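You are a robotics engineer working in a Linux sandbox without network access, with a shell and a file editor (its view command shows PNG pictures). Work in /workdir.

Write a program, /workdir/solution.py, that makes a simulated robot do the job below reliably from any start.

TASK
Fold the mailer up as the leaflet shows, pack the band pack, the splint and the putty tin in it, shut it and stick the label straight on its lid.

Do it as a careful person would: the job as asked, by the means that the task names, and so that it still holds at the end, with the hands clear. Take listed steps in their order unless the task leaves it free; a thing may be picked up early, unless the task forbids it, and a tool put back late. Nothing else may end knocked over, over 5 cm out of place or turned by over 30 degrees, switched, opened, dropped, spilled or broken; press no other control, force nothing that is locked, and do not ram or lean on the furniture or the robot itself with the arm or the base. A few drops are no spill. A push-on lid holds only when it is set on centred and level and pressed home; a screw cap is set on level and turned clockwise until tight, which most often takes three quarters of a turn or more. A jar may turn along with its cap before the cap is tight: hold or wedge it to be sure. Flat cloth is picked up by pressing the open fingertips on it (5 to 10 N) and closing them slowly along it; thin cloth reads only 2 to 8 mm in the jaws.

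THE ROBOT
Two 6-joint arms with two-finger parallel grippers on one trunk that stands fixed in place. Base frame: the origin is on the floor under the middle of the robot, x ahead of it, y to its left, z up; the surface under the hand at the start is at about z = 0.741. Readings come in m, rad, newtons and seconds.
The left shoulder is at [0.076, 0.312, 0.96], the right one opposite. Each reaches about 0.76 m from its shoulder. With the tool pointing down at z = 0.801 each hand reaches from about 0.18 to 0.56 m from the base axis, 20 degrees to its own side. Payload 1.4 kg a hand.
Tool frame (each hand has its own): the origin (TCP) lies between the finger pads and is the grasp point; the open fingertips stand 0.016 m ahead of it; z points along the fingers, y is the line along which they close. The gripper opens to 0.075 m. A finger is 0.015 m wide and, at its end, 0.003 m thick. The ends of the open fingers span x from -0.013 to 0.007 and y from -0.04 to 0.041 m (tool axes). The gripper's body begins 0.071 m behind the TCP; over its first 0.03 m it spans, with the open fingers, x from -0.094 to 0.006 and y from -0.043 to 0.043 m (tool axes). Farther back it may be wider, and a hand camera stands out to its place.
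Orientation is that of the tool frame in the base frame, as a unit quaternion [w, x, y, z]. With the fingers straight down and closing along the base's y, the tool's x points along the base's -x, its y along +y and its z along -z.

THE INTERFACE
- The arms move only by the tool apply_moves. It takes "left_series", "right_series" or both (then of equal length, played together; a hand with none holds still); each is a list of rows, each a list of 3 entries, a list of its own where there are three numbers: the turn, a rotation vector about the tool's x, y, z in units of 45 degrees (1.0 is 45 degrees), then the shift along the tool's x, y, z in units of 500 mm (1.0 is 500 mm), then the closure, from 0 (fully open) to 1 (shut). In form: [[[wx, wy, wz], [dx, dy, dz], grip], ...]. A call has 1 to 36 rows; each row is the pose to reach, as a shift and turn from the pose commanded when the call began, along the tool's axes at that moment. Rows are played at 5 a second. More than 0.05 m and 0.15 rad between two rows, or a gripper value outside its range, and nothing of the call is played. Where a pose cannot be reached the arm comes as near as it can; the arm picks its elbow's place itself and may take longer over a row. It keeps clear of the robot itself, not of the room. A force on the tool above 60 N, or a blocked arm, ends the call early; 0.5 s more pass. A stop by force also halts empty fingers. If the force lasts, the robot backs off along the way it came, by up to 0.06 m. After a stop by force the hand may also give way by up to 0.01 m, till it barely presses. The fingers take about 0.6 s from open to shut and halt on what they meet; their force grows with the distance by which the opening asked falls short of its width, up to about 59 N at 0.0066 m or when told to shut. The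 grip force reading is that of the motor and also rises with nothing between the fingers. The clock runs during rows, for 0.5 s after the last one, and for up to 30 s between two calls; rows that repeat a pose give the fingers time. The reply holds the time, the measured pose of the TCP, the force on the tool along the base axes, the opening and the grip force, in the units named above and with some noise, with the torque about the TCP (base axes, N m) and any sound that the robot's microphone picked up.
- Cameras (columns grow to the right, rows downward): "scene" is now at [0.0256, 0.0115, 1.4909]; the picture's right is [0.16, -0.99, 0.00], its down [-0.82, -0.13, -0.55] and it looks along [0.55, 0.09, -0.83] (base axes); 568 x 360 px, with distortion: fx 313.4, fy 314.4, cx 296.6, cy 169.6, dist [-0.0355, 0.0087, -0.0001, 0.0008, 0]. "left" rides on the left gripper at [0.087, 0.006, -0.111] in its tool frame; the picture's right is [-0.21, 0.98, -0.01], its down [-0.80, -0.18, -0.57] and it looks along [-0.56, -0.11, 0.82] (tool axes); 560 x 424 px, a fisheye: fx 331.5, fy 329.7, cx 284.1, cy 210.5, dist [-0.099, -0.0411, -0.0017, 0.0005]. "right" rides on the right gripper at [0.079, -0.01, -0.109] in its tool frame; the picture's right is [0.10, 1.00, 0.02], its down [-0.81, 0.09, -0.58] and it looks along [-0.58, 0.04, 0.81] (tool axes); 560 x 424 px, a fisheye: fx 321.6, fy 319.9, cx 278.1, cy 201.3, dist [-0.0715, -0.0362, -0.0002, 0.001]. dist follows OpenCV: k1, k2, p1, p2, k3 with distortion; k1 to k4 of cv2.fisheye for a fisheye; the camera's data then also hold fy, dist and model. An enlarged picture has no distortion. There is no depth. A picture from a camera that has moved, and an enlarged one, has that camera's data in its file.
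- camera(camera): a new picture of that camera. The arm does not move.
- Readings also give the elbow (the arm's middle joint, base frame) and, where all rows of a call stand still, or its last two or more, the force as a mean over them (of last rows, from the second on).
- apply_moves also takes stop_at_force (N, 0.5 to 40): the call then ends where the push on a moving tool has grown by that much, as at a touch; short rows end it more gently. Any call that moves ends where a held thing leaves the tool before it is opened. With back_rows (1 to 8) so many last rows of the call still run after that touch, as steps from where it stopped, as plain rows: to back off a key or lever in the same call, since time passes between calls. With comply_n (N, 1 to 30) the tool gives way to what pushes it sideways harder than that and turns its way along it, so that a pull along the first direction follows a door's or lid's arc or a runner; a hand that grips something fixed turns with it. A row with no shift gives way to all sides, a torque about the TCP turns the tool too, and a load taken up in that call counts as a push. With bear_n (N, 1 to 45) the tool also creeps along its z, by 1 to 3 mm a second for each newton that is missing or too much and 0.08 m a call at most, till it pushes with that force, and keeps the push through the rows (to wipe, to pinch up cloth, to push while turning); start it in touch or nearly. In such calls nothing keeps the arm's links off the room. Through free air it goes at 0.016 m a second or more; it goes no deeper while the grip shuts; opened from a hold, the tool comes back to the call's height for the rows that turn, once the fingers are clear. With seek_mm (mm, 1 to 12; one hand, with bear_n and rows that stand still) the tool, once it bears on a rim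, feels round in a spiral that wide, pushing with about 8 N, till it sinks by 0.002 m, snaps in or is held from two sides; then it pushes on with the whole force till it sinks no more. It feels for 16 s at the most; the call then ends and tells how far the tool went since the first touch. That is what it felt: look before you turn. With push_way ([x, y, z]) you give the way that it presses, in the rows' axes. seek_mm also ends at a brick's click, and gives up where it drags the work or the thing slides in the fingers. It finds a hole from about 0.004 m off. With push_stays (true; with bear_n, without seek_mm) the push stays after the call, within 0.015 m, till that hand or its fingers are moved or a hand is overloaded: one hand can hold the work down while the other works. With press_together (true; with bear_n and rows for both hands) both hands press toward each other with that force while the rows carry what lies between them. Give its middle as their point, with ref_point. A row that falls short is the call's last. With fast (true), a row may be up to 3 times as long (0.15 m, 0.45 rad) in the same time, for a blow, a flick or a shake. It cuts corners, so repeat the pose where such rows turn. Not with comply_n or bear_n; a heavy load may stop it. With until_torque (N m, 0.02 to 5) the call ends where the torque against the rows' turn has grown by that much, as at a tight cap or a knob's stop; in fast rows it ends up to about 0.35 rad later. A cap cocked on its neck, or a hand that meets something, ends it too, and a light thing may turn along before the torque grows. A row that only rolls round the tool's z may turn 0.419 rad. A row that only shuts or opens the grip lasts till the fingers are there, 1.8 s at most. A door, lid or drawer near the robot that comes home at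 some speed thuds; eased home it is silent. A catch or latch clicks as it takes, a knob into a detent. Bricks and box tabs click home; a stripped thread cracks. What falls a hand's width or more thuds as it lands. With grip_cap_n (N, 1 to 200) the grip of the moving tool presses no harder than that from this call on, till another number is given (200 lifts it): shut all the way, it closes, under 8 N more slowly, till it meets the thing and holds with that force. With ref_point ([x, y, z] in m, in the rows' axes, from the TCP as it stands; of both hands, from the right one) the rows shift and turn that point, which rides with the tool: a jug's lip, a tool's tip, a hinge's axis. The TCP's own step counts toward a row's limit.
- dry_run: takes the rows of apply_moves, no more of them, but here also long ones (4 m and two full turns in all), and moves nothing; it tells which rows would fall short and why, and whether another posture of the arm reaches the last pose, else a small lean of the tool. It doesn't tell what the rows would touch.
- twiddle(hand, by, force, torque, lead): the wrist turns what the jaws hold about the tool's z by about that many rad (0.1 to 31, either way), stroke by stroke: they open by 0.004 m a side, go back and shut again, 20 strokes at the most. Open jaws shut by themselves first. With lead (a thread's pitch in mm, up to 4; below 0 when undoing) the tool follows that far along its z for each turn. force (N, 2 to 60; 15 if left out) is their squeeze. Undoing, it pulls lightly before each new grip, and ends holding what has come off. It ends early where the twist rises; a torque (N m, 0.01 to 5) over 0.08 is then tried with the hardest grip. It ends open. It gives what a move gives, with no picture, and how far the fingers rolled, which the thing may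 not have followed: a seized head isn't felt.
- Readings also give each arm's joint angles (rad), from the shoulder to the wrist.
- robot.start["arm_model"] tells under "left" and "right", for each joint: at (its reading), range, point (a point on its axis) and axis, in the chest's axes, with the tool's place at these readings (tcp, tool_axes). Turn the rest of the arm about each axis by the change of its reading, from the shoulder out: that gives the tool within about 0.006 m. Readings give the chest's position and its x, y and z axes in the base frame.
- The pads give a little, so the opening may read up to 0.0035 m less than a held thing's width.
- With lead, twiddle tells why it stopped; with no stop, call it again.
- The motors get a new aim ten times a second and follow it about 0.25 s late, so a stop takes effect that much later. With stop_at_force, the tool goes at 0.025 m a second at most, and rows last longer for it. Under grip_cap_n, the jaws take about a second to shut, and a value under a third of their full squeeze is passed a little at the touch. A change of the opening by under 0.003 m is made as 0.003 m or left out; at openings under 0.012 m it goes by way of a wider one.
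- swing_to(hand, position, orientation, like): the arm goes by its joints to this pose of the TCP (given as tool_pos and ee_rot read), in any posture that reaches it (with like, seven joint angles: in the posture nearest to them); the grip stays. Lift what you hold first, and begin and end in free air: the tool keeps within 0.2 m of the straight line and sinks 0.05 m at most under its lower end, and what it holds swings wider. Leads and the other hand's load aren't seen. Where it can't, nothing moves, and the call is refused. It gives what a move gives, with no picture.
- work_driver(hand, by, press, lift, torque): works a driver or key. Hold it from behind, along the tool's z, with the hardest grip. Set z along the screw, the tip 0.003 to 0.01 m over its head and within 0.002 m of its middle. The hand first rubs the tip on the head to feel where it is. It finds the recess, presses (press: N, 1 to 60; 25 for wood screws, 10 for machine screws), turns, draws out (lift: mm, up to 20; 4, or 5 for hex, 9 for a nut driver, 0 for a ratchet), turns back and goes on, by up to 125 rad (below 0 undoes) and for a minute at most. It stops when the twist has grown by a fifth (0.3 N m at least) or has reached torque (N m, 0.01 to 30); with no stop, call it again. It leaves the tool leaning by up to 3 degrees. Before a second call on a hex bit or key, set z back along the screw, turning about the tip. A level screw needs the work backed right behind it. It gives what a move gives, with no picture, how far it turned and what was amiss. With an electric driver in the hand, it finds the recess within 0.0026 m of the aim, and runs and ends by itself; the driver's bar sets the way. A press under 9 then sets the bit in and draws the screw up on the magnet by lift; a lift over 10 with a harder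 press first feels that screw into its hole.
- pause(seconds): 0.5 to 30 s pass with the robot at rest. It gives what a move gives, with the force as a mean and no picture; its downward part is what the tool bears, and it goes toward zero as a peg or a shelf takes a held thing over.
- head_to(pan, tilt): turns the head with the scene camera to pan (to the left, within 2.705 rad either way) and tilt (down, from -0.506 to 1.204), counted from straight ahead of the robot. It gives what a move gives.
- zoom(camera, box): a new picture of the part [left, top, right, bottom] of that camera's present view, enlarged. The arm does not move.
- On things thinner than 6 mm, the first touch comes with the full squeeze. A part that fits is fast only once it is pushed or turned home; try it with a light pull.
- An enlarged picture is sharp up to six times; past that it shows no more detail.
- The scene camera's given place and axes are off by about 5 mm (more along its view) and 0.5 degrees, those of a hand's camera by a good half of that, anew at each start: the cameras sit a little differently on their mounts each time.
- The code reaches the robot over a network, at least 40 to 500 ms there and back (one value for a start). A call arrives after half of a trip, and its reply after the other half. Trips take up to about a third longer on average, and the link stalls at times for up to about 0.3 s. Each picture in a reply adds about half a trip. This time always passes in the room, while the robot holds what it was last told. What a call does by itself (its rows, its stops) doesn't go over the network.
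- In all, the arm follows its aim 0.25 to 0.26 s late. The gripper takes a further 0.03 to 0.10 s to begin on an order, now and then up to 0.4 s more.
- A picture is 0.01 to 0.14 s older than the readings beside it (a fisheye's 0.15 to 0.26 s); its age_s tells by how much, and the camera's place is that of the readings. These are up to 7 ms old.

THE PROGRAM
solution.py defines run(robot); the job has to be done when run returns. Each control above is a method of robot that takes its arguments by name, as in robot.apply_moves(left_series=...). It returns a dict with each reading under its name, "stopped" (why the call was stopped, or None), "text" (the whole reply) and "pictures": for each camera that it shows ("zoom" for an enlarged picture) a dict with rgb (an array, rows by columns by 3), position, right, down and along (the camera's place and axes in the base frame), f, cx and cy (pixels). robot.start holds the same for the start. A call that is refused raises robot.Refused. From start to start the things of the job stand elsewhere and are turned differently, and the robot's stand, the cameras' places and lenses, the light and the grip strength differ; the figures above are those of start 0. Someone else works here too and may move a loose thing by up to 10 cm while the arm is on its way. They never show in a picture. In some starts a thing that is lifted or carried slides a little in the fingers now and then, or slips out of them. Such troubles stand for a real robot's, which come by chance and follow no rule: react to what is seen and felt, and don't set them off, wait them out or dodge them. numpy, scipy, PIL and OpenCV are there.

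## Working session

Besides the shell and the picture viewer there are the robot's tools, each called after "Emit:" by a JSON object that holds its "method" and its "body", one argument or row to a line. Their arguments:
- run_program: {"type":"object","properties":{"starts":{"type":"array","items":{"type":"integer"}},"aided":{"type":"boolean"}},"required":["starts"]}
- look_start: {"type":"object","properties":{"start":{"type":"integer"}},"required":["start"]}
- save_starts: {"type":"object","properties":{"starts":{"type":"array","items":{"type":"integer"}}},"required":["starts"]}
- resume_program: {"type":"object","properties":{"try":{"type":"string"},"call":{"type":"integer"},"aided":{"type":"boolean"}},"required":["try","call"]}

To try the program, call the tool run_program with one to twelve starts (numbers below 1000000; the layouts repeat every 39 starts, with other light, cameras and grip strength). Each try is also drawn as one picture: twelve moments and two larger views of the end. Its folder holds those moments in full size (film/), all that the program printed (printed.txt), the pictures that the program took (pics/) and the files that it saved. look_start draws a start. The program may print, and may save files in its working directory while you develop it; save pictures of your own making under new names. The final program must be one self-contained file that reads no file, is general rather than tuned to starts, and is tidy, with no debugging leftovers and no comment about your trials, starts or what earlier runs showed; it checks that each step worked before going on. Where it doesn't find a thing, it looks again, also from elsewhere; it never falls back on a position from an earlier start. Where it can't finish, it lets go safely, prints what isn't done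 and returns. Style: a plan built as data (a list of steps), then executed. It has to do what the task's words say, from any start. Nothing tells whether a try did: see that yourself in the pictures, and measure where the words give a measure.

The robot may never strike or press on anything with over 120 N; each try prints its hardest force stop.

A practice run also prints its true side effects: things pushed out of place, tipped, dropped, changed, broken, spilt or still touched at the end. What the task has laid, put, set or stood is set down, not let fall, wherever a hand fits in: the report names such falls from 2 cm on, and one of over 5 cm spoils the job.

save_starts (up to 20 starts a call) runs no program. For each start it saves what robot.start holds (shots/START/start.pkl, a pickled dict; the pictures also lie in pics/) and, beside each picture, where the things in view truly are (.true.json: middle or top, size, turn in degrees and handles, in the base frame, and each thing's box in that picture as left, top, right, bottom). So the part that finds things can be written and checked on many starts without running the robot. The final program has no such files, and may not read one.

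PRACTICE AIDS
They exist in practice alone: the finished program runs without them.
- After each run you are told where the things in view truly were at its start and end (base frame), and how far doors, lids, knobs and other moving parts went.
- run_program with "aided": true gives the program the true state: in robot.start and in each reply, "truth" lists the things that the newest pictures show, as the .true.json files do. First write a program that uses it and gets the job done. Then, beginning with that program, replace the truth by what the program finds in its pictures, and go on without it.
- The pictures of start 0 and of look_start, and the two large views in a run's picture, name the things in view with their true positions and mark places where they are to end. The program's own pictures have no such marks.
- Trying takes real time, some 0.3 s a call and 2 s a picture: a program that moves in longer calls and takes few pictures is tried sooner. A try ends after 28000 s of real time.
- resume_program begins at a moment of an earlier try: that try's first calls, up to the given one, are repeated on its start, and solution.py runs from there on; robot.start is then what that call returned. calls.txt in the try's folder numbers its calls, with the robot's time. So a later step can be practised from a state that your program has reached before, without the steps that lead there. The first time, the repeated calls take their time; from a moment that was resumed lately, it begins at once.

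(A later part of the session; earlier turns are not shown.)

```bash
cd /workdir && ls runs/169_start344 | head -20; sed -n 632,645p runs/169_start344/calls.txt | cut -c1-200; sed -n 175,436p src/motion.py
```

```text
bads.pkl
calls.txt
eye.pkl
film
film.png
log.txt
pics
printed.txt
snaps.pkl
solution.py
632 1349.7 s pause
633 1349.7 s camera
634 1349.8 s zoom
635 1353.4 s apply_moves
636 1356.0 s pause
637 1357.5 s apply_moves
638 1360.8 s apply_moves
639 1364.0 s apply_moves
640 1370.3 s apply_moves
641 1376.4 s apply_moves
642 1382.6 s apply_moves
643 1388.8 s apply_moves
644 1393.0 s apply_moves
645 1394.5 s apply_moves


def touch(point, normal=None, like=None, finger=None, turns=TURNS, **more):
    """A stop with the fingertips at a point (mm), lying on a surface with this normal.

    like gives each orientation a cost. Of open fingers, the one that lies toward finger is meant.
    """
    costs = like(turns) if like else np.zeros(len(turns))
    turns, costs = turns[np.isfinite(costs)], costs[np.isfinite(costs)]
    place, thickness = np.asarray(point) * MM - turns @ TIP, 2.5 * MM
    if finger is not None:
        thickness /= 2
        half = (1 - more["closure"]) * FULL_OPENING / 2 + thickness
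        place -= turns[:, :, 1] * (half * np.sign(turns[:, :, 1] @ finger))[:, None]
    if normal is not None:
        place += np.outer(np.abs(normal @ turns) @ [8 * MM, thickness, 0], normal)
    return Stop(pose(turns, place), costs, **more)


def either(stops, dislike=1.0):
    """One stop with the poses of several; the earlier ones are liked better."""
    return replace(stops[0], grasps=None, poses=np.vstack([stop.poses for stop in stops]),
                   costs=np.concatenate([stop.costs + dislike * k for k, stop in enumerate(stops)]))


def pinching(stops):
    return [replace(stop, draws_back=k in (0, len(stops) - 1)) for k, stop in enumerate(stops)]


def near(axis, way, degrees, both_ways=False):
    """A liking for orientations with a tool axis (0, 1, 2) along a way, or either way; none beyond so many degrees."""
    def cost(turns):
        cosine = turns[:, :, axis] @ unit(way)
        off = np.arccos(np.clip(np.abs(cosine) if both_ways else cosine, -1, 1)) / (degrees * DEG)
        return np.where(off < 1, off ** 2, np.inf)
    return cost


def both(*likings):
    return lambda turns: sum(liking(turns) for liking in likings)


def plan_stroke(frame, stops, rooms):
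    """A pose for each stop, such that the arm stays in reach, keeps clear and turns little; with their cost."""
    trail, total, last, last_grasps = [], None, None, None
    for stop, room in zip(stops, rooms):
        T = frame @ stop.poses
        q, reach = solve_arm(room.hand, T)
        cost = stop.costs + 0.1 * q[:, 4] ** 4 + 6 * np.minimum(0, SIDE[room.hand] * T[:, 1, 2]) ** 2
        if np.any(stop.force):
            pushed = pushing(room.hand, T, frame[:3, :3] @ stop.force, stop.at)
            reach = np.minimum(reach, solve_arm(room.hand, pushed)[1])
            cost += (gap(T, pushed)[0] / 0.12) ** 2
        cost += np.where(reach > 0.04, (np.maximum(0, 0.3 - reach) / 0.2) ** 2, np.inf)
        kept = np.flatnonzero(np.isfinite(cost))
        before = np.zeros(len(kept), int)
        if last is not None and len(kept):
            cosine = (T[kept, :3, :3].reshape(-1, 9) @ last.reshape(-1, 9).T - 1) / 2
            ways = np.where(cosine > math.cos(stop.swing * DEG), 8 * (1 - cosine) * (42 / stop.swing) ** 2 + total, np.inf)
            if stop.grasps is not None and last_grasps is not None:
                ways[stop.grasps[kept, None] != last_grasps] = np.inf
            cost[kept] += ways.min(1)
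            before, kept = ways.argmin(1)[np.isfinite(cost[kept])], kept[np.isfinite(cost[kept])]
        gaps = room.clearance(T[kept], stop.closure, touching=True) if len(kept) else np.zeros(0)
        if stop.draws_back and len(kept):
            gaps = np.minimum(gaps, room.clearance(T[kept] @ DRAWN_BACK, closure_for(44), touching=True))
        if np.any(stop.force) and len(kept):
            gaps = np.minimum(gaps, room.from_robot(pushed[kept], stop.closure))
        cost = cost[kept] + (np.maximum(0, 0.014 - gaps) / 0.006) ** 2
        best = [k for k in np.argsort(cost)[:500] if gaps[k] > 0]
        if not best:
            lack = "no room" if len(kept) else "no reach"
            raise Trouble(f"the {room.hand} hand has {lack} at stop {len(trail)} of its stroke")
        total, chosen = cost[best], kept[best]
        last, last_grasps = T[chosen, :3, :3], None if stop.grasps is None else stop.grasps[chosen]
        trail.append((T[chosen], before[best]))
    poses, k = [], 0
    for T, before in reversed(trail):
        poses.append(T[k])
        k = before[k]
    return np.array(poses[::-1]), float(total[0])


# ---------------------------------------------------------------- moving

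class Arm:
    """One arm: what it was told, what it reads, and how its true pose differs from the read one."""

    # wrist zeros, turn and shift of the base, sag of four joints, play of two, turn and shift of the camera
    USUAL = np.array([0] * 9 + [0.0005, 0.0002, 0.0005, 0.0003, 0.0025, 0.0015] + [0] * 6, float)
    SPREAD = np.array([0.04] * 3 + [0.011] * 3 + [0.009] * 3 + [0.0003, 0.0003, 0.002, 0.001, 0.0015, 0.001]
                      + [0.005] * 3 + [0.003] * 3)

    def __init__(self, hand, start):
        self.hand = hand
        self.errors = self.USUAL
        self.load = 0.0  # radius of what it carries
        self.wariness = 0.0  # a wider berth for the robot itself, after it has balked
        self.leeway = 0.0  # and a narrower one for things, where the room was too tight
        self.astray = False  # whether it fell short of what it was last told
        self.update(start)
        self.closure = float(np.clip(1 - self.opening / FULL_OPENING, 0, 1))
        self.told = self.sent = self.read
        self.trend = np.zeros(6)
        self.mount = inverse(self.read) @ View(start["pictures"][hand]).given

    def update(self, reply):
        self.read = read_pose(reply, self.hand)
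        self.opening = reply[self.hand + "_opening"]
        self.force = np.array(reply[self.hand + "_contact_force"])

    def send(self, read):
        """The pose to send for a wanted reading: each joint is led by as much as its friction holds it back."""
        before, q = solve_arm(self.hand, np.array([self.told, read]))[0]
        self.trend = np.clip(self.trend + (q - before) / 0.004, -1, 1)
        led = forward(self.hand, q + JOINT_LAG * self.trend)[0]
        self.told, self.sent = read, blend(self.sent, led, 1 / max(1, *np.divide(gap(self.sent, led), (0.049, 0.147))))
        return self.sent

    @staticmethod
    def _bend(torques, errors):
        bend = np.zeros_like(torques)
        bend[..., 3:] += errors[:3]
        bend[..., 1:5] += errors[9:13] * torques[..., 1:5]
        bend[..., 3:5] += errors[13:15] * np.tanh(torques[..., 3:5] / 0.1)
        return bend

    def _base(self, errors):
        return pose(None, errors[6:9]) @ about(ARM_BASE[self.hand], errors[3:6])

    def true_at(self, q, torques, errors):
        return self._base(errors) @ forward(self.hand, q + self._bend(torques, errors))[0]

    def to_true(self, read):
        q = solve_arm(self.hand, read)[0]
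        return self.true_at(q, gravity_torques(self.hand, q), self.errors)

    def read_joints(self, true):
        q = solve_arm(self.hand, inverse(self._base(self.errors)) @ true)[0]
        return np.clip(q - self._bend(gravity_torques(self.hand, q), self.errors), JOINT_LOW + 0.02, JOINT_HIGH - 0.02)

    def to_read(self, true):
        return forward(self.hand, self.read_joints(true))[0]

    def camera_mount(self, errors=None):
        errors = self.errors if errors is None else errors
        return self.mount @ pose(rot(errors[15:18]), errors[18:21])

    @property
    def at(self):
        return self.to_true(self.read)

    @property
    def aim(self):
        return self.to_true(self.told)


class Rig:
    """The robot, moved by true poses of its tools."""

    def __init__(self, robot):
        self.robot = robot
        self.arms = {hand: Arm(hand, robot.start) for hand in HANDS}
        self.reply = robot.start
        self.heard = ""
        self.balked = False  # whether an arm has come too near the robot itself

    def note(self, reply):
        self.reply = reply
        self.heard += reply["text"]
        for arm in self.arms.values():
            arm.update(reply)
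        return reply

    def wait(self, seconds=0.5):
        self.note(self.robot.pause(seconds=seconds))

    def come_to_rest(self, hand):
        """After a stop, makes the commanded pose known again: it becomes the one that is read."""
        arm, read = self.arms[hand], self.arms[hand].read
        with contextlib.suppress(self.robot.Refused):
            self.note(self.robot.swing_to(hand=hand, position=read[:3, 3].tolist(), orientation=quaternion(read),
                                          like=reading_from_joints(hand, solve_arm(hand, read)[0])))
        arm.told, arm.sent, arm.astray = read, read, False

    def move(self, paths, speed=0.1, **options):
        """Plays paths of equal length together: {hand: [pose or (pose, closure), ...]}."""
        return self.play(self.rows_along({hand: [(self.arms[hand].to_read(goal[0]), goal[1]) if isinstance(goal, tuple)
                                                 else (self.arms[hand].to_read(goal), None) for goal in path]
                                          for hand, path in paths.items()}, speed), **options)

    def rows_along(self, paths, speed):
        rows = {hand: [] for hand in paths}
        last = {hand: (self.arms[hand].told, self.arms[hand].closure) for hand in paths}
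        for goals, pace in zip(zip(*paths.values()), np.broadcast_to(speed, len(next(iter(paths.values()))))):
            goals = {hand: (T, last[hand][1] if closure is None else closure) for hand, (T, closure) in zip(paths, goals)}
            gaps = np.array([gap(last[hand][0], goals[hand][0]) for hand in paths])
            count = max(1, math.ceil(5 * np.max(gaps / [pace, 0.5]) - 0.05))
            shares = np.arange(1, count + 1) / count
            for hand in paths:
                (A, a), (B, b) = last[hand], goals[hand]
                rows[hand] += zip(blend(A, B, shares), a + (b - a) * shares)
            last = goals
        return rows

    def follow(self, hand, joints, closure):
        """Goes through joint vectors as briskly as rows allow; the fingers move half way."""
        q = np.vstack([np.linspace(a, b, 200) for a, b in zip(joints, joints[1:])])
        T = forward(hand, q)[0]
        shifts, turns = gap(T[:-1], T[1:])
        rows = np.cumsum(np.maximum(shifts / 0.033, turns / 0.105))
        count = max(1, math.ceil(rows[-1]))
        chosen = np.searchsorted(rows, rows[-1] * np.arange(1, count + 1) / count - 1e-9) + 1
        closures = [self.arms[hand].closure] * (count // 2) + [closure] * count
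        return self.play({hand: list(zip(self.arms[hand].to_read(T[chosen]), closures))})

    def play(self, rows, slips=4, **options):
        """Plays rows of read poses and closures; tells whether all were played to the full.

        Card that only brushes both fingers stops the robot like a lost thing: so many such slips are passed over.
        """
        total = len(next(iter(rows.values())))
        size = math.ceil(total / math.ceil(total / 36))
        for first in range(0, total, size):
            series, before = {}, {hand: dict(vars(self.arms[hand])) for hand in rows}
            for hand, steps in rows.items():
                arm, steps = self.arms[hand], steps[first:first + size]
                moves = inverse(arm.sent) @ np.array([arm.send(T) for T, _ in steps])
                series[hand + "_series"] = [[(rotvec(T[:3, :3]) / (45 * DEG)).tolist(), (T[:3, 3] / 0.5).tolist(),
                                             float(np.clip(closure, 0, 1))] for T, (_, closure) in zip(moves, steps)]
                arm.closure = steps[-1][1]
            try:
                reply = self.note(self.robot.apply_moves(**series, **options))
            except self.robot.Refused as refusal:
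                for hand in rows:
                    vars(self.arms[hand]).update(before[hand])
                raise Trouble(f"a move was refused: {refusal}") from refusal
            for hand in rows:
                self.arms[hand].astray |= f"{hand} hand out of reach" in reply["text"]
            self.balked |= bool(re.search("would meet|near the", reply["text"]))
            shortfalls = np.array(re.findall(r"short by (\S+) m and (\S+) rad", reply["text"]), float).reshape(-1, 2)
            if not reply["stopped"] and np.all(shortfalls < (0.008, 0.04)):
                continue
            wanted = {hand: [(arm.told, arm.closure)] for hand, arm in self.arms.items()}
            slipped = re.search(r"row (\d+).*left the tool", reply["text"])
            for hand in HANDS if slipped else rows:
                if reply["stopped"] or self.arms[hand].astray:
                    self.come_to_rest(hand)
            if not (slipped and slips):
                return False
            rest = {hand: steps[min(first + int(slipped[1]), total) - 1:] for hand, steps in rows.items()}
            wanted.update({hand: steps[:1] for hand, steps in rest.items()})
            return self.play(self.rows_along(wanted, 0.16), slips - 1) and self.play(rest, slips - 1, **options)
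        return True

    def grip(self, hand, closure, **options):
        return self.play({hand: [(self.arms[hand].told, closure)] * 2}, **options)

    def release(self, hand, closure):
        """Opens the fingers and only then lifts the cap on their force, as they are slow to begin."""
        self.grip(hand, closure)
        self.grip(hand, closure, grip_cap_n=200)
```

```bash
cd /workdir && cat tools/ed.py | head -30 && python3 - <<'E'
import sys; sys.path.insert(0,'tools')
from ed import *
cut('label','def peel_label','def is_labelled','''def twist_free(bench, pull, is_free):
    """Plays a stop that pulls against the label's glue, with twists to and fro till that lets go."""
    for twist in (0, -7, 7, -12, 12):
        bench.play(replace(pull, poses=about(apply(pull.poses[0], TIP), EZ * twist * DEG) @ pull.poses))
        if is_free(bench.short_of(pull)):
            return
    raise Trouble("the label's glue does not let go")


def peel_label(bench, stroke):
    """The hand springs up as the label comes off the feeder."""
    bench.play(bench.begin(stroke)[:1])
    bench.home_in("right", stroke.poses[1])
    bench.rig.grip("right", 1)
    bench.play(stroke[3:-3])
    pull = stroke[-3:-2]
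    held, free = (apply(T, TIP) for T in (*pull.poses, *bench.pushed(pull)))
    twist_free(bench, pull, lambda lag: lag[2] < 0.5 * (held - free)[2])
    bench.play(stroke[-2:])


def lay_label(bench, laying, pressing):
    """The left hand keeps the lid down, and pins the label while the right one comes off its glue."""
    beside, upon = [(-70, -20), (-70, 0)], [(-20, 10), (-26, 25), (-26, -10)]
    pin = partial(bench.hold, press=9, height=66)
    pin(beside, laying)
    bench.play(laying[:1])
    bench.home_in("right", laying.poses[0])
    bench.play(laying[1:-3])
    pin(upon, laying[-4:])
    bench.rig.wait(1)
    bench.play(laying[-3:-2])
    bench.play(laying[-2:-1])
    twist_free(bench, laying[-1:], lambda lag: np.linalg.norm(lag) < 15 * MM)
    pin(beside, pressing)
    bench.play(bench.begin(pressing))
    bench.step_back()


''')
cut('label','    bench.hold([(-70, y) for y in (-20, 0)], laying, pressing','    if is_labelled(bench):\n        bench.achieved.add("label")\n','    lay_label(bench, laying, pressing)\n') if 0 else None
s=open('src/label.py').read()
a=s.index('    bench.hold([(-70, y) for y in (-20, 0)], laying, pressing');b=s.rindex('    if is_labelled(bench):')
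s=s[:a]+'    lay_label(bench, laying, pressing)\n'+s[b:]
s=s.replace('''    """The left hand keeps the lid down, which the glue would else draw open."""\n''','')
open('src/label.py','w').write(s)
E
tail -22 src/label.py; cat p.sh; grep -n "def " tools/off.py 2>/dev/null | head
```

```text
def sub(f,*pairs):
    f='/workdir/'+(f if '/' in f else 'src/'+f);s=open(f).read()
    for a,b in zip(pairs[::2],pairs[1::2]):
        assert a in s,(f,a);s=s.replace(a,b)
    open(f,'w').write(s)
def cut(f,a,b,new):
    f='/workdir/'+(f if '/' in f else 'src/'+f);s=open(f).read();i=s.index(a);j=s.index(b,i) if b else len(s);open(f,'w').write(s[:i]+new+s[j:])
    """The left hand keeps the lid down, which the glue would else draw open."""
    if attempt and is_labelled(bench):
        bench.achieved.add("label")
        return
    feeder = bench.label
    find_label(bench)
    if gap(feeder, bench.label)[0] > 0.11:
        bench.label = feeder
        raise Trouble("the label is no longer on its feeder")
    peeling, laying, pressing = plan_labelling(bench)
    peel_label(bench, peeling)
    bench.hold([(-70, y) for y in (-20, 0)], laying, pressing, press=9, height=66)
    bench.play(laying[:1])
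    bench.home_in("right", laying.poses[0])
    bench.play(laying[1:-3])
    bench.rig.wait(2)
    bench.play(laying[-3:-2])
    bench.play(laying[-2:])
    bench.play(bench.begin(pressing))
    bench.step_back()
    if is_labelled(bench):
        bench.achieved.add("label")
cd /workdir; (echo "import sys;sys.path[:0]=['tools','.']"; echo "from fsn import *"; echo "S.log=lambda *a:0"; cat) > tmp/t.py; python3 tmp/t.pyTraceback (most recent call last):
  File "<stdin>", line 3, in <module>
  File "/workdir/tools/ed.py", line 7, in cut
    f='/workdir/'+(f if '/' in f else 'src/'+f);s=open(f).read();i=s.index(a);j=s.index(b,i) if b else len(s);open(f,'w').write(s[:i]+new+s[j:])
                                                  ~~~~^^^
FileNotFoundError: [Errno 2] No such file or directory: '/workdir/src/label'
```

```bash
cd /workdir && python3 - <<'E'
import sys; sys.path.insert(0,'tools')
from ed import *
cut('label.py','def peel_label','def is_labelled','''def twist_free(bench, pull, is_free):
    """Plays a stop that pulls against the label's glue, with twists to and fro till that lets go."""
    for twist in (0, -7, 7, -12, 12):
        bench.play(replace(pull, poses=about(apply(pull.poses[0], TIP), EZ * twist * DEG) @ pull.poses))
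        if is_free(bench.short_of(pull)):
            return
    raise Trouble("the label's glue does not let go")


def peel_label(bench, stroke):
    """The hand springs up as the label comes off the feeder."""
    bench.play(bench.begin(stroke)[:1])
    bench.home_in("right", stroke.poses[1])
    bench.rig.grip("right", 1)
    bench.play(stroke[3:-3])
    pull = stroke[-3:-2]
    held, free = (apply(T, TIP) for T in (*pull.poses, *bench.pushed(pull)))
    twist_free(bench, pull, lambda lag: lag[2] < 0.5 * (held - free)[2])
    bench.play(stroke[-2:])


def lay_label(bench, laying, pressing):
    """The left hand keeps the lid down, and pins the label itself while the right hand comes off its glue."""
    beside, upon = [(-70, -20), (-70, 0)], [(-20, 10), (-26, 25), (-26, -10)]
    pin = partial(bench.hold, press=9, height=66)
    pin(beside, laying)
    bench.play(laying[:1])
    bench.home_in("right", laying.poses[0])
    bench.play(laying[1:-3])
    pin(upon + beside, laying[-4:])
    bench.rig.wait(1)
    bench.play(laying[-3:-2])
    bench.play(laying[-2:-1])
    twist_free(bench, laying[-1:], lambda lag: np.linalg.norm(lag) < 15 * MM)
    pin(beside, pressing)
    bench.play(bench.begin(pressing))
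    bench.step_back()


''')
s=open('src/label.py').read()
a=s.index('    bench.hold([(-70, y) for y in (-20, 0)], laying, pressing');b=s.rindex('    if is_labelled(bench):')
s=s[:a]+'    lay_label(bench, laying, pressing)\n'+s[b:]
s=s.replace('''    """The left hand keeps the lid down, which the glue would else draw open."""\n''','')
open('src/label.py','w').write(s)
E
sh b.sh; cat tools/fsn.py | head -40
sh p.sh <<'E'
import glob
for run in sorted(glob.glob('/workdir/runs/16[69]_*')):
    try: b=rsnap(run.split('/')[-1],'stick the label on',0)
    except Exception as e: continue
    try:
        pe,la,pr=S.plan_labelling(b)
        sp=[(-20, 10), (-26, 25), (-26, -10),(-70, -20), (-70, 0)]
        T=S.inverse(b.mailer)@b.pinning(sp,la[-4:],press=9,height=66)
        print(run[-3:],S.apply(T,S.TIP)*1e3,T[:3,2]*9,end=' | ')
    except S.Trouble as e: print(run[-3:],e.args)
E
```

```text
import sys;sys.path.insert(0,'tools')
from top import *
from solution import *
from builtins import print
def fsnap(st,what,k=0):
    L=[l for l in open(f'/workdir/tmp/f{st}/log.txt') if l.startswith('STEP')];i=[j for j,l in enumerate(L) if what in l][k]
    s=pickle.load(open(f'/workdir/tmp/f{st}/snaps.pkl','rb'))[i];b=bench(st);vars(b).update(s['bench']);b.items={n:Item(**i) for n,i in b.items.items()};return b
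if __name__=='__main__':
  S.log=lambda *a:'why z' in str(a[0]) and print(*a)
  for st,what,act in ((13,'stand the back',raise_back),(23,'stand the back',raise_back),(36,'stand the back',raise_back),(12,'tuck',fold_tuck)):
    b=fsnap(st,what,-1 if st==12 else 0);print(st,pstr(b.mailer))
    try: act(b,0)
    except Trouble as e: print(e)
def rsnap(run,what,k=0):
    L=[l for l in open(f'/workdir/runs/{run}/log.txt') if l.startswith('STEP')];i=[j for j,l in enumerate(L) if what in l][k]
    s=pickle.load(open(f'/workdir/runs/{run}/snaps.pkl','rb'))[i];b=bench(int(run.split('start')[1])%39);vars(b).update(s['bench']);b.items={n:Item(**i) for n,i in b.items.items()}
    for h,a in b.arms.items(): a.errors,a.mount=s['arms'][h]
    return b
313 [-20 10 68] [1 1 -9] | 316 [-20 10 68] [1 1 -9] | 327 [-20 10 69] [4 -0 -8] | 328 [-20 10 68] [2 -0 -9] | 329 [-20 10 68] [1 1 -9] | 334 [-20 10 68] [1 1 -9] | 336 [-20 10 68] [1 1 -9] | 338 [-20 10 68] [1 1 -9] | 341 [-20 10 68] [1 1 -9] | 342 [-20 10 68] [1 1 -9] | 323 [-20 10 68] [1 1 -9] | 331 [-20 10 68] [1 1 -9] | 340 [-20 10 68] [1 1 -9] | 344 [-20 10 68] [1 1 -9] | 345 [-20 10 67] [1 -1 -9] | 346 [-20 10 68] [1 1 -9] | 349 [-20 10 69] [4 -0 -8] | 351 [-20 10 69] [4 -0 -8] | 356 [-20 10 68] [1 1 -9] | 374 [-20 10 68] [1 1 -9] | 
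```

```bash
cd /workdir && W=330 sh s.sh 169_start358 "bend the lid" "stick" | head -14; for r in runs/16[69]_*; do echo -n "${r##*start}: "; awk '/^STEP/{p=($0~/tuck flap|shut the lid/); if(p){ s=($0~/bend/)?"b":($0~/fold/)?"f":"s"; printf " %s",s; } } p&&/SEEN/{l="";t=""; for(i=1;i<=NF;i++){if($i~/^lid=/)l=$i; if($i~/^tuck=/)t=$i}; sub(/lid=/,"",l); sub(/tuck=/,"",t); printf ":%s/%s",l,t}' $r/log.txt; echo; done
```

```text
@#554] bend lid's wings (0); MOVED band pack [-36 -95 0] 0 ; MOVED splint [-36 -95 0] -1 ; MOVED putty tin [-36 -95 0] 0 ; DRAG 4 to [397 -5 755] -90; lid=-12; MOVED band pack [-4 -1 0] 0 ; MOVED splint [-4 -1 0] 0 ; MOVED putty tin [-4 -1 0] 0 ; MOVED mailer [4 4 0] -3 ; MOVED band pack [6 5 0] -3 ; MOVED splint [2 5 0] -2 ; MO
#577] bend tuck flap (0); lid=-12 tuck=47 Lw=52 Rw=50
#593] fold tuck flap (0); tuck=47 Lw=51 Rw=49
#609] fold tuck flap (1); lid=5 tuck=53 Lw=51 Rw=49
#625] fold tuck flap (2); MOVED mailer [14 -49 0] 1 work_flap>clamp_front>clamp; MOVED band pack [13 -48 0] 1 work_flap>clamp_front>clamp; MOVED splint [15 -49 0] 1 work_flap>clamp_front>clamp; MOVED putty tin [14 -48 0] 1 work_flap>clamp_front>clamp; MOVED mailer [13 -2 0] -2 ; MOVED band pack [14 -1 0] -2 ; MOVED splint [10 -2
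#643] fold left wing (0); MOVED band pack [-32 95 0] -1 ; MOVED splint [-34 94 0] -1 ; MOVED putty tin [-33 94 0] 0 ; DRAG 4 to [410 40 755] -90; lid=3 tuck=53 Lw=51 Rw=49; tuck=53 Lw=84 Rw=49
#668] fold right wing (0); tuck=54 Lw=84 Rw=87
#684] shut lid (0); MOVED mailer [35 3 0] 1 ; MOVED band pack [31 3 0] 1 ; MOVED splint [34 3 0] 1 ; MOVED putty tin [33 3 0] 1 ; MOVED mailer [13 0 0] 0 ; MOVED band pack [10 -1 0] 0 ; MOVED splint [10 0 0] 0 ; MOVED putty tin [10 0 0] 0 ; MOVED mailer [21 -5 0] -1 ; MOVED band pack [21 -5 0] 0 ; MOVED splint [20 -5 0] 0 ; MOVE
#696] shut lid (1); MOVED mailer [47 -9 0] -3 ; MOVED band pack [51 -7 0] -3 ; MOVED splint [43 -9 0] -4 ; MOVED putty tin [46 -9 0] -3 ; MOVED mailer [4 0 0] 0 ; MOVED band pack [5 0 0] -1 ; MOVED putty tin [4 0 0] -1 ; MOVED mailer [17 -2 0] -1 ; MOVED band pack [17 -2 0] -1 ; MOVED splint [14 -3 0] 0 ; MOVED putty tin [14 -2 
#708] shut lid (2); MOVED mailer [46 -12 0] -8 ; MOVED band pack [54 -11 0] -8 ; MOVED splint [38 -9 0] -7 ; MOVED putty tin [45 -10 0] -7 ; MOVED mailer [5 -1 0] 0 ; MOVED band pack [5 -1 0] 0 ; MOVED splint [5 -1 0] 0 ; MOVED putty tin [5 -2 0] -1 ; MOVED mailer [4 -1 0] -1 ; MOVED band pack [4 -1 0] -1 ; MOVED mailer [9 -4 0]
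#720] shut lid (3);PRINT Could not shut lid: left hand has no reach at stop 4 of its stroke @shut_lid>plan>plan_stroke.; lid=53
#721] shut lid (4);PRINT Could not shut lid: left hand has no reach at stop 4 of its stroke @shut_lid>plan>plan_stroke.; lid=53;PRINT NOT DONE;

313:  b:-7/45 f:/57 f:/67 s:90/
316:  b:3/43 f:5/70 s:90/
327:  b:/42 f:/65 s:90/
328:  b:4/45 f:3/68 s:90/
329:  b:/45 f:3/68 s:90/
331: 
334:  b:3/42 f:4/69 s:90/
336:  b:/42 f:/68 s:90/
338:  b:/41 f:3/69 s:90/
340: 
341:  b:/43 f:3/66 s:90/
342:  b:/44 f:4/65 s:90/
323:  b:/45 f:3/65 s:90/
331:  b:/:3/42 f:3/69 s:90/
340:  b:/43 f:3/62 s:90/
344:  b:3/43 f:3/65 s:90/
345:  b:/43 f:3/67 s:90/
346:  b:/42 f:/67 s:90/
349:  b:/42 f:3/62 s:90/100(!89)
351:  b:/44 f:3/67 s:90/
356:  b:/44 f:/66 s:90/
358:  b:-12/47 f:/47 f:5/53 f:4/53 s:53/ s:50/ s:53/ s:53/ s:53/
369: 
374:  b:4/43 f:5/59 s:90/
```

```bash
cd /workdir && python3 - <<'E'
import sys; sys.path.insert(0,'tools')
from ed import *
cut('shut.py','def flap_nipping','def work_flaps','''def flap_nipping(hand, flap, angles, over, rest, push):
    """Stops that roll a bent flap over with one finger and nip it against the lid. A push on the tuck tips the lid."""
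    lid, now = folded(angles)["lid"][:3, :3], angles[flap]
    inward, out = lid[:, 2], lid @ np.cross(EZ, PANELS[flap][2])
    radius, tip = (42, 15) if flap == "tuck" else (38, 0)

    def stop(angle, slack, off=0):
        then = {**angles, flap: angle, "lid": angles["lid"] + np.clip(min(angle - slack, 0.55 * (112 - angle)), 0, tip)}
        place = folded(then)[flap]
        point = apply(place, np.array([*flap_spot(hand, flap, radius), 0]) * MM) / MM + off * out
        opening = radius * math.sin(max(angle, 90) * DEG) + np.interp(angle, (110, 135, 170), (16, 7, 2))
        like = both(near(2, -out, 70), near(1, inward, np.interp(angle, (90, 150), (30, 17)), True))
        return touch(point, -place[:3, 2], like, inward, angles=then, closure=closure_for(opening), speed=0.04,
                     without=(flap, "lid"), force=-push * np.interp(angle, (now, now + 40, 130, 170), (0, 1, 0.8, 0)) * out)

    way = [stop(now, now, 22)] + [stop(angle, now) for angle in np.linspace(now, over, 7)]
    return way + eased([stop(rest, rest, 30)] + [stop(angle, rest) for angle in np.linspace(rest, over - 3, 4)])


''')
sub('plan.py','arm.leeway = min(attempt, 4) * 1.5 * MM\n    bench.rig.balked = False','arm.leeway = min(arm.leeway + 1.5 * MM * bench.troubled, 6 * MM) if attempt else 0.0\n    bench.rig.balked = bench.troubled = False',
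 'fold_tuck, crease("tuck"), 58, 50','fold_tuck, crease("tuck"), 60, 56')
sub('work.py','''            print(f"Could not {what}: {trouble}.")
''','''            print(f"Could not {what}: {trouble}.")
            self.troubled = True
''','''        self.random = np.random.default_rng(0)
''','''        self.troubled = False  # whether anything went wrong in the last attempt
        self.random = np.random.default_rng(0)
''','''    def tip(self, hand):
        """Where the fingertips are in the mailer's frame, in mm."""
        return apply(inverse(self.mailer) @ self.arms[hand].at, TIP) / MM

''','')
sub('motion.py','        self.reply = robot.start\n','','        self.reply = reply\n','')
sub('exp/dev.py',"def true_mailer():","Bench.tip=lambda self,hand:apply(inverse(self.mailer)@self.arms[hand].at,TIP)/MM\ndef true_mailer():")
E
grep -n "\.reply" src/*.py exp/dev.py tools/*.py | head -3
cat > exp/q2.py <<'E'
def go(b):
    find_mailer(b)
    VERB[0]=1;SHOT[:]=[(0,60,170),.12]
    fold_tuck(b,0)
    VERB[0]=0;SHOT.clear()
    b.step_back();find_mailer(b)
    print(execute(b,PLAN))
E
cat r.sh; sh r.sh 169_start358 609 q2 && python3 -c "import ast;ast.parse(open('solution.py').read())"
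```

```text
tools/fake.py:23:        s.t+=len(rows)*0.2+0.5;return s.reply()
tools/fake.py:24:    def pause(s,seconds): s.t+=seconds;return s.reply()
tools/fake.py:25:    def head_to(s,**k): return s.reply()
# sh r.sh RUN CALL EXP : builds a resuming solution.py
cd /workdir; sh b.sh $3; python3 tools/res.py $1 $2 >> solution.py; python3 -m py_compile solution.py
```

```bash
cd /workdir && X='MOVED [a-z ]+\[[-0-9 ]+\] -?[0-9]+' W=420 sh s.sh 169_start369 "turn in the right back" | head -10; awk '/^STEP.*lock the right side \(0/{p=1} /^STEP.*lock the right side \(1/{p=0} p' runs/169_start369/log.txt | cut -c1-120 | head -8
```

```text
@#257] turn in right back ear (0); F=81 B=78 lid=10 Lfe=87 Lbe=85 Rfe=-3 Rbe=80 Ro=4 Ri=5
#272] turn in right front ear (0); F=81 B=78 lid=10 Lfe=87 Lbe=85 Rfe=80 Rbe=81 Ro=3 Ri=6
#287] crease left side (0); ; ; F=87 B=78 lid=11 Lfe=86(!82) Lbe=84 Lo=7 Rfe=81 Rbe=81 Ro=3 Ri=6
#304] raise left side (0); F=83 B=78 lid=10 Lfe=86 Lbe=84 Lo=51 Li=31 Lw=3 Rfe=81 Rbe=82 Ro=3 Ri=6
#320] raise right side (0); DRAG 2 to [391 160 750] -98; F=87 B=77 lid=10 Lfe=87 Lbe=85 Lo=53 Li=26 Rfe=81 Rbe=80 Ro=3 Ri=5; F=84 B=77 lid=10 Lfe=88(!83) Lbe=85 Lo=53 Li=27 Rfe=80 Rbe=80 Ro=41 Ri=37
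#344] lock left side (0); DRAG 3 to [404 85 750] -90; F=86 B=75 lid=10 Lfe=86 Lbe=84 Lo=52 Li=26 Rfe=80 Rbe=82 Ro=38 Ri=48; F=86 B=87 lid=9 Lfe=86 Lbe=87 Lo=52 Li=26 Rfe=80 Rbe=82 Ro=30 Ri=51; >> heard: click, click ; F=86 B=87 lid=9 Rfe=80 Rbe=82 Ro=30 Ri=50
#385] lock right side (0);PRINT Could not lock right side: there is no place for mailer where hands have room @bring_to>best_place.; F=86 B=87 lid=9 Rfe=77 Rbe=82 Ro=31 Ri=48
#389] lock right side (1);PRINT Could not lock right side: there is no place for mailer where hands have room @bring_to>best_place.; F=86 B=87 lid=8 Rfe=77 Rbe=82 Ro=30 Ri=52
#393] lock right side (2);PRINT Could not lock right side: there is no place for mailer where hands have room @bring_to>best_place.; F=86 B=87 lid=8 Rfe=76 Rbe=82 Ro=29 Ri=51
#397] lock right side (3);PRINT Could not lock right side: there is no place for mailer where hands have room @bring_to>best_place.; F=86 B=87 lid=8 Rfe=76 Rbe=82 Ro=30 Ri=48
STEP [907s #385] lock the right side (0) cpu 96
   not at [410 81 750] -91 right hand has no room at stop 0 of its stroke 
   not at [391 85 750] -86 right hand has no room at stop 0 of its stroke 
   not at [385 70 750] -94 right hand has no room at stop 0 of its stroke 
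   not at [416 115 750] -86 right hand has no room at stop 0 of its stroke 
   not at [404 100 750] -98 right hand has no room at stop 0 of its stroke 
   not at [429 115 750] -94 right hand has no room at stop 0 of its stroke 
   not at [397 130 750] -90 right hand has no room at stop 0 of its stroke 
```

Emit:
{"method": "resume_program", "body": {
  "try": "169_start358",
  "call": 609,
  "aided": true
}}

```text
start 358: the program ran to its end; ended at 1368 s after 9 calls; force stops 0; side effects: none; picture: runs/172_start358/film.png
truly, at the start (base frame, m): mailer middle [0.344, 0.067, 0.75], turned -96.0 degrees; band pack middle [0.333, -0.313, 0.758], turned -95.0 degrees; mailer inside top [0.348, 0.067, 0.751], turned -96.0 degrees; splint middle [0.498, 0.356, 0.758], turned 85.0 degrees; putty tin middle [0.566, 0.27, 0.758], turned -132.0 degrees; label middle [0.451, -0.279, 0.823], turned -86.0 degrees; mailer right inner wall middle [0.324, -0.136, 0.75], turned to 0.0 degrees (shut 90.0, open 0.0); mailer right wall top middle [0.327, -0.102, 0.75], turned to 0.0 degrees (shut 90.0, open 0.0); mailer right outer wall middle [0.331, -0.067, 0.75], turned to 0.0 degrees (shut 90.0, open 0.0); mailer right front ear middle [0.24, -0.05, 0.75], turned to -0.0 degrees (shut 90.0, open 0.0); mailer right back ear middle [0.423, -0.069, 0.75], turned to 0.0 degrees (shut 90.0, open 0.0); label feeder middle [0.488, -0.277, 0.786], turned -86.0 degrees; mailer front wall middle [0.252, 0.077, 0.75], turned to 0.0 degrees (shut 90.0, open 0.0); mailer right lid wing middle [0.517, -0.067, 0.75], turned to 0.0 degrees (shut 90.0, open 0.0); mailer back wall middle [0.437, 0.058, 0.75], turned to -0.0 degrees (shut 90.0, open 0.0); mailer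 left inner wall middle [0.365, 0.27, 0.75], turned to 0.0 degrees (shut 90.0, open 0.0)
truly, at the end (base frame, m): mailer middle [0.41, 0.001, 0.75], turned -90.0 degrees; band pack middle [0.401, 0.059, 0.761], turned 178.0 degrees; mailer inside top [0.414, 0.001, 0.751], turned -90.0 degrees; splint middle [0.406, -0.051, 0.761], turned 172.0 degrees; putty tin middle [0.415, 0.001, 0.761], turned -129.0 degrees; label middle [0.451, -0.279, 0.823], turned -86.0 degrees; label feeder middle [0.488, -0.277, 0.786], turned -86.0 degrees; mailer right lid wing middle [0.455, -0.107, 0.875], turned to 49.8 degrees (shut 90.0, open 0.0); mailer right wall top middle [0.409, -0.099, 0.813], turned to 81.0 degrees (shut 90.0, open 0.0); mailer left lid wing middle [0.456, 0.107, 0.875], turned to 52.1 degrees (shut 90.0, open 0.0); mailer right outer wall middle [0.409, -0.103, 0.782], turned to 89.6 degrees (shut 90.0, open 0.0); mailer left wall top middle [0.41, 0.101, 0.814], turned to 77.4 degrees (shut 90.0, open 0.0); mailer right inner wall middle [0.409, -0.096, 0.783], turned to 98.2 degrees (shut 90.0, open 0.0); mailer left outer wall middle [0.41, 0.104, 0.782], turned to 89.7 degrees (shut 90.0, open 0.0); mailer left inner wall middle [0.41, 0.097, 0.783], turned to 101.8 degrees (shut 90.0, open 0.0)
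truly, parts that move: mailer right inner wall turns from 90 (shut) to 0 (open) degrees: 0 at the start, -1.2 to 109.6 on the way, 98.2 at the end; mailer right wall top turns from 90 (shut) to 0 (open) degrees: 0 at the start, 0 to 81 on the way, 81 at the end; mailer right outer wall turns from 90 (shut) to 0 (open) degrees: 0 at the start, -2.5 to 90.5 on the way, 89.6 at the end; mailer right front ear turns from 90 (shut) to 0 (open) degrees: -0 at the start, -38 to 147.1 on the way, 89.5 at the end; mailer right back ear turns from 90 (shut) to 0 (open) degrees: 0 at the start, -12.7 to 146.6 on the way, 89.6 at the end; mailer front wall turns from 90 (shut) to 0 (open) degrees: 0 at the start, 0 to 149.3 on the way, 89.4 at the end; mailer right lid wing turns from 90 (shut) to 0 (open) degrees: 0 at the start, 0 to 87.7 on the way, 49.8 at the end; mailer back wall turns from 90 (shut) to 0 (open) degrees: -0 at the start, -0.4 to 142.7 on the way, 90.9 at the end
```

```bash
cd /workdir; cat runs/172_start358/log.txt | cut -c1-200 | head -20; tail -5 runs/172_start358/printed.txt | cut -c1-200
```

```text
  SEEN [1367s] [403 -5 755] -91 err[-7 -6] -0.7 c[97] 0s | tuck=46 Lw=51 Rw=49
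Trouble the left hand has no room at stop 0 of its stroke @fold_tuck>work_flap>clamp_front>holding_pose>plan_stroke
```

```bash
cd /workdir && sh b.sh; cat > tmp/tk.py <<'E'
import glob
S.WHY[0]=0
for run in sorted(glob.glob('/workdir/runs/16[69]_*')):
    try: b=rsnap(run.split('/')[-1],'fold the tuck',0)
    except Exception as e: continue
    r=[]
    for hand in HANDS:
        try:
            st=b.plan(hand,flap_nipping(hand,'tuck',b.angles,122,66,5));r.append('%.0f'%st.cost)
            def clamp(h,T,p): r.append('ok%.0f'%(apply(inverse(b.mailer)@T,TIP)[0]*1e3))
            b.clamp=clamp;clamp_front(b,st)
        except Trouble as e: r.append('X'+re.search(r'stop (\d+)',e.args[0])[1])
    print(run[-3:],pstr(b.mailer)[:8],*r,end=' | ')
E
sh p.sh < tmp/tk.py
```

```text
313 [397 37  4 ok40 7 ok-40 | 316 [401 35  2 X0 4 X0 | 327 [394 39  2 X0 3 X0 | 328 [411 40  2 X0 4 X0 | 329 [400 39  2 X0 4 X0 | 334 [425 47  2 X0 4 X0 | 336 [393 41  2 X0 4 X0 | 338 [415 41  2 X0 4 X0 | 341 [404 40  2 X0 4 X0 | 342 [391 41  2 X0 3 X0 | 323 [394 39  2 X0 4 X0 | 331 [414 23  2 X0 4 X0 | 340 [417 38  2 X0 4 X0 | 344 [403 40  2 X0 4 X0 | 345 [403 44  2 X0 4 X0 | 346 [407 45  2 X0 4 X0 | 349 [414 85  1 X0 6 X0 | 351 [428 39  3 X0 4 X0 | 356 [409 23  2 X0 4 X0 | 358 [399 -3  9 ok40 8 ok-40 | 374 [406 39  2 X0 4 X0 | 
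```

```bash
cd /workdir && sh p.sh <<'E'
import glob,inspect
S.WHY[0]=0
src=inspect.getsource(S.flap_nipping);cs=inspect.getsource(S.clamp_front);fs=inspect.getsource(S.flap_spot)
bs=[rsnap(r,'fold the tuck',0) for r in('166_start316','166_start334','169_start349','169_start331')]+[rsnap('169_start358','fold the tuck',1)]
for rad,tip,x,w in ((38,0,20,51),(42,8,20,51),(42,15,20,51),(42,15,40,51),(42,15,20,61),(42,15,20,71)):
    exec(src.replace('(42, 15)',f'({rad}, {tip})'),vars(S));exec(cs.replace('0, 51',f'0, {w}'),vars(S));exec(fs.replace('* 20',f'* {x}'),vars(S))
    r=[]
    for b in bs:
        try:
            st=b.plan('left',S.flap_nipping('left','tuck',b.angles,122,66,5));r.append('%.0f'%st.cost)
            old=S.plan_stroke
            def ps(*a):
                o=old(*a);r.append('c%.1f'%o[1]);return o
            S.plan_stroke=ps
            def clamp(h,T,p): T=inverse(b.mailer)@T;r.append('x%.0f'%(apply(T,TIP)[0]*1e3)+str(T[:3,2]*9)+str(T[:3,0]*9))
            b.clamp=clamp
            try: S.clamp_front(b,st)
            finally: S.plan_stroke=old
        except Trouble as e: r.append('X'+re.search(r'stop (\d+)',e.args[0])[1])
    print(rad,tip,x,w,*r)
E
```

```text
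38 0 20 51 2 c4.6 x40[-7 0 -6][6 0 -7] 2 c4.7 x40[-7 0 -6][6 0 -7] 1 c4.8 x40[-7 0 -6][6 0 -7] 3 c4.8 x40[-7 0 -6][6 0 -7] 5 c4.4 x40[-7 0 -6][6 0 -7]
42 8 20 51 2 c8.1 x40[-7 0 -6][6 0 -7] 2 c8.2 x40[-7 0 -6][6 0 -7] 1 c8.3 x40[-7 0 -6][6 0 -7] 2 X0 5 c7.2 x40[-7 0 -6][6 0 -7]
42 15 20 51 2 X0 2 X0 1 X0 2 X0 4 X0
42 15 40 51 2 X0 2 X0 1 X0 2 X0 3 X0
42 15 20 61 2 X0 2 X0 1 X0 2 X0 4 c6.0 x20[-8 0 -4][4 0 -8]
42 15 20 71 2 X0 2 X0 1 X0 2 X0 4 c6.0 x20[-8 0 -4][4 0 -8]
```

```bash
cd /workdir && sh p.sh <<'E'
S.WHY[0]=0
b=rsnap('166_start316','fold the tuck',0)
st=b.plan('left',S.flap_nipping('left','tuck',b.angles,122,66,5))
Mi=inverse(b.mailer)
for s,T,P in list(zip(st.stops,st.poses,b.pushed(st)))[:8]: print('%.0f/%.0f'%(s.angles['lid'],s.angles['tuck']),apply(Mi@T,TIP)*1e3,(Mi@T)[:3,2]*9,(Mi@T)[:3,0]*9,'pushed',apply(Mi@P,TIP)*1e3)
def ps(frame,stops,rooms):
    stop,room=stops[0],rooms[0];T=frame@stop.poses;reach=solve_arm('right',T)[1];P=pushing('right',T,frame[:3,:3]@stop.force);reach=np.minimum(reach,solve_arm('right',P)[1])
    g=[room.clearance(T,1.,True),room.from_robot(T,1.),room.clearance(T@DRAWN_BACK,closure_for(44),True),room.from_robot(T@DRAWN_BACK,closure_for(44)),room.from_robot(P,1.)];g=np.array(g).T
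    for k in np.argsort(-g.min(1)):
        if reach[k]>.04 and g[k].min()>-.03: print(apply(stop.poses[k],TIP)*1e3,stop.poses[k,:3,2]*9,stop.poses[k,:3,0]*9,'%.2f'%reach[k],g[k]*1e3)
    raise SystemExit
S.plan_stroke=ps;S.clamp_front(b,st)
E
```

```text
3/43 [-21 56 244] [3 2 -8] [-8 0 -3] pushed [-21 56 244]
3/43 [-21 57 222] [3 2 -8] [-8 0 -3] pushed [-21 57 222]
16/56 [-20 19 199] [1 1 -9] [-9 0 -1] pushed [-21 17 194]
18/69 [-20 12 187] [1 1 -9] [-9 0 -1] pushed [-22 8 177]
18/83 [-20 12 177] [1 1 -9] [-9 0 -1] pushed [-24 5 162]
12/96 [-20 25 176] [1 1 -9] [-9 0 -1] pushed [-23 19 161]
5/109 [-20 40 174] [1 1 -9] [-9 0 -1] pushed [-23 34 159]
3/122 [-20 43 166] [1 1 -9] [-9 0 -1] pushed [-23 37 152]
[68 -62 36] [-7 0 -6] [6 0 -7] 0.67 [-5 36 12 47 69]
[55 -62 36] [-7 0 -6] [6 0 -7] 0.69 [-5 22 5 37 58]
[40 -62 36] [-7 0 -6] [6 0 -7] 0.72 [-2 6 -6 26 47]
[68 -62 36] [-6 0 -7] [7 0 -6] 0.78 [-7 1 -5 22 36]
[55 -62 36] [-6 0 -7] [7 0 -6] 0.80 [-13 -13 -12 12 26]
[20 -62 36] [-7 0 -6] [6 0 -7] 0.76 [-16 -16 -11 12 35]
[40 -62 36] [-6 0 -7] [7 0 -6] 0.84 [-29 -29 -12 2 17]
```

```bash
cd /workdir && python3 - <<'E'
import sys; sys.path.insert(0,'tools')
from ed import *
sub('shut.py','''        then = {**angles, flap: angle, "lid": angles["lid"] + np.clip(min(angle - slack, 0.55 * (112 - angle)), 0, tip)}
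        place = folded(then)[flap]
''','''        then = {**angles, flap: angle}
        place = folded({**then, "lid": angles["lid"] + np.clip(min(angle - slack, 0.55 * (112 - angle)), 0, tip)})[flap]
''','(42, 15)','(42, 14)')
E
sh b.sh; sh p.sh < tmp/tk.py; echo; sh p.sh <<'E'
b=rsnap('169_start358','fold the tuck',1)
print(b.rehearse(fold_tuck,b.mailer))
E
```

```text
313 [397 37  4 ok20 7 ok-20 | 316 [401 35  2 ok40 4 ok-40 | 327 [394 39  2 ok40 3 ok-40 | 328 [411 40  2 ok40 4 ok-40 | 329 [400 39  2 ok40 4 ok-40 | 334 [425 47  2 ok40 4 ok-40 | 336 [393 41  2 ok40 4 ok-40 | 338 [415 41  2 ok40 4 ok-40 | 341 [404 40  2 ok40 4 ok-40 | 342 [391 41  2 ok40 3 ok-40 | 323 [394 39  2 ok40 4 ok-40 | 331 [414 23  2 ok40 4 ok-40 | 340 [417 38  2 ok40 4 ok-40 | 344 [403 40  2 ok40 4 ok-40 | 345 [403 44  2 ok40 4 ok-40 | 346 [407 45  2 ok40 4 ok-40 | 349 [414 85  1 ok40 6 ok-40 | 351 [428 39  3 ok40 4 ok-40 | 356 [409 23  2 ok40 4 ok-40 | 358 [399 -3  9 ok0 8 ok-0 | 374 [406 39  2 ok40 4 ok-40 | 
True
```

```bash
cd /workdir && sh r.sh 169_start358 609 q2
```

```text
(no output)
```

Emit:
{"method": "resume_program", "body": {
  "try": "169_start358",
  "call": 609,
  "aided": true
}}

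```text
start 358: the program ran to its end; ended at 1672 s after 122 calls; force stops 0; side effects: none; picture: runs/173_start358/film.png
truly, at the start (base frame, m): mailer middle [0.344, 0.067, 0.75], turned -96.0 degrees; band pack middle [0.333, -0.313, 0.758], turned -95.0 degrees; mailer inside top [0.348, 0.067, 0.751], turned -96.0 degrees; splint middle [0.498, 0.356, 0.758], turned 85.0 degrees; putty tin middle [0.566, 0.27, 0.758], turned -132.0 degrees; label middle [0.451, -0.279, 0.823], turned -86.0 degrees; mailer right inner wall middle [0.324, -0.136, 0.75], turned to 0.0 degrees (shut 90.0, open 0.0); mailer right wall top middle [0.327, -0.102, 0.75], turned to 0.0 degrees (shut 90.0, open 0.0); mailer right outer wall middle [0.331, -0.067, 0.75], turned to 0.0 degrees (shut 90.0, open 0.0); mailer right front ear middle [0.24, -0.05, 0.75], turned to -0.0 degrees (shut 90.0, open 0.0); mailer right back ear middle [0.423, -0.069, 0.75], turned to 0.0 degrees (shut 90.0, open 0.0); label feeder middle [0.488, -0.277, 0.786], turned -86.0 degrees; mailer front wall middle [0.252, 0.077, 0.75], turned to 0.0 degrees (shut 90.0, open 0.0); mailer right lid wing middle [0.517, -0.067, 0.75], turned to 0.0 degrees (shut 90.0, open 0.0); mailer back wall middle [0.437, 0.058, 0.75], turned to -0.0 degrees (shut 90.0, open 0.0); mailer left inner wall middle [0.365, 0.27, 0.75], turned to 0.0 degrees (shut 90.0, open 0.0)
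truly, at the end (base frame, m): mailer middle [0.606, -0.034, 0.75], turned -103.0 degrees; band pack middle [0.602, 0.026, 0.761], turned 167.0 degrees; mailer inside top [0.61, -0.035, 0.751], turned -103.0 degrees; splint middle [0.576, -0.085, 0.761], turned 160.0 degrees; putty tin middle [0.587, -0.032, 0.761], turned -141.0 degrees; label middle [0.451, -0.279, 0.823], turned -86.0 degrees; label feeder middle [0.488, -0.277, 0.786], turned -86.0 degrees
truly, parts that move: mailer right inner wall turns from 90 (shut) to 0 (open) degrees: 0 at the start, 0 to 98.2 on the way, 98.2 at the end; mailer right wall top turns from 90 (shut) to 0 (open) degrees: 0 at the start, 0 to 81 on the way, 81 at the end; mailer right outer wall turns from 90 (shut) to 0 (open) degrees: 0 at the start, 0 to 89.6 on the way, 89.6 at the end; mailer right front ear turns from 90 (shut) to 0 (open) degrees: -0 at the start, -0 to -0 on the way, -0 at the end; mailer right back ear turns from 90 (shut) to 0 (open) degrees: 0 at the start, 0 to 0 on the way, 0 at the end; mailer front wall turns from 90 (shut) to 0 (open) degrees: 0 at the start, 0 to 91.2 on the way, 90.5 at the end; mailer right lid wing turns from 90 (shut) to 0 (open) degrees: 0 at the start, 0 to 144.6 on the way, 88 at the end; mailer back wall turns from 90 (shut) to 0 (open) degrees: -0 at the start, -0 to 91.2 on the way, 91 at the end
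```

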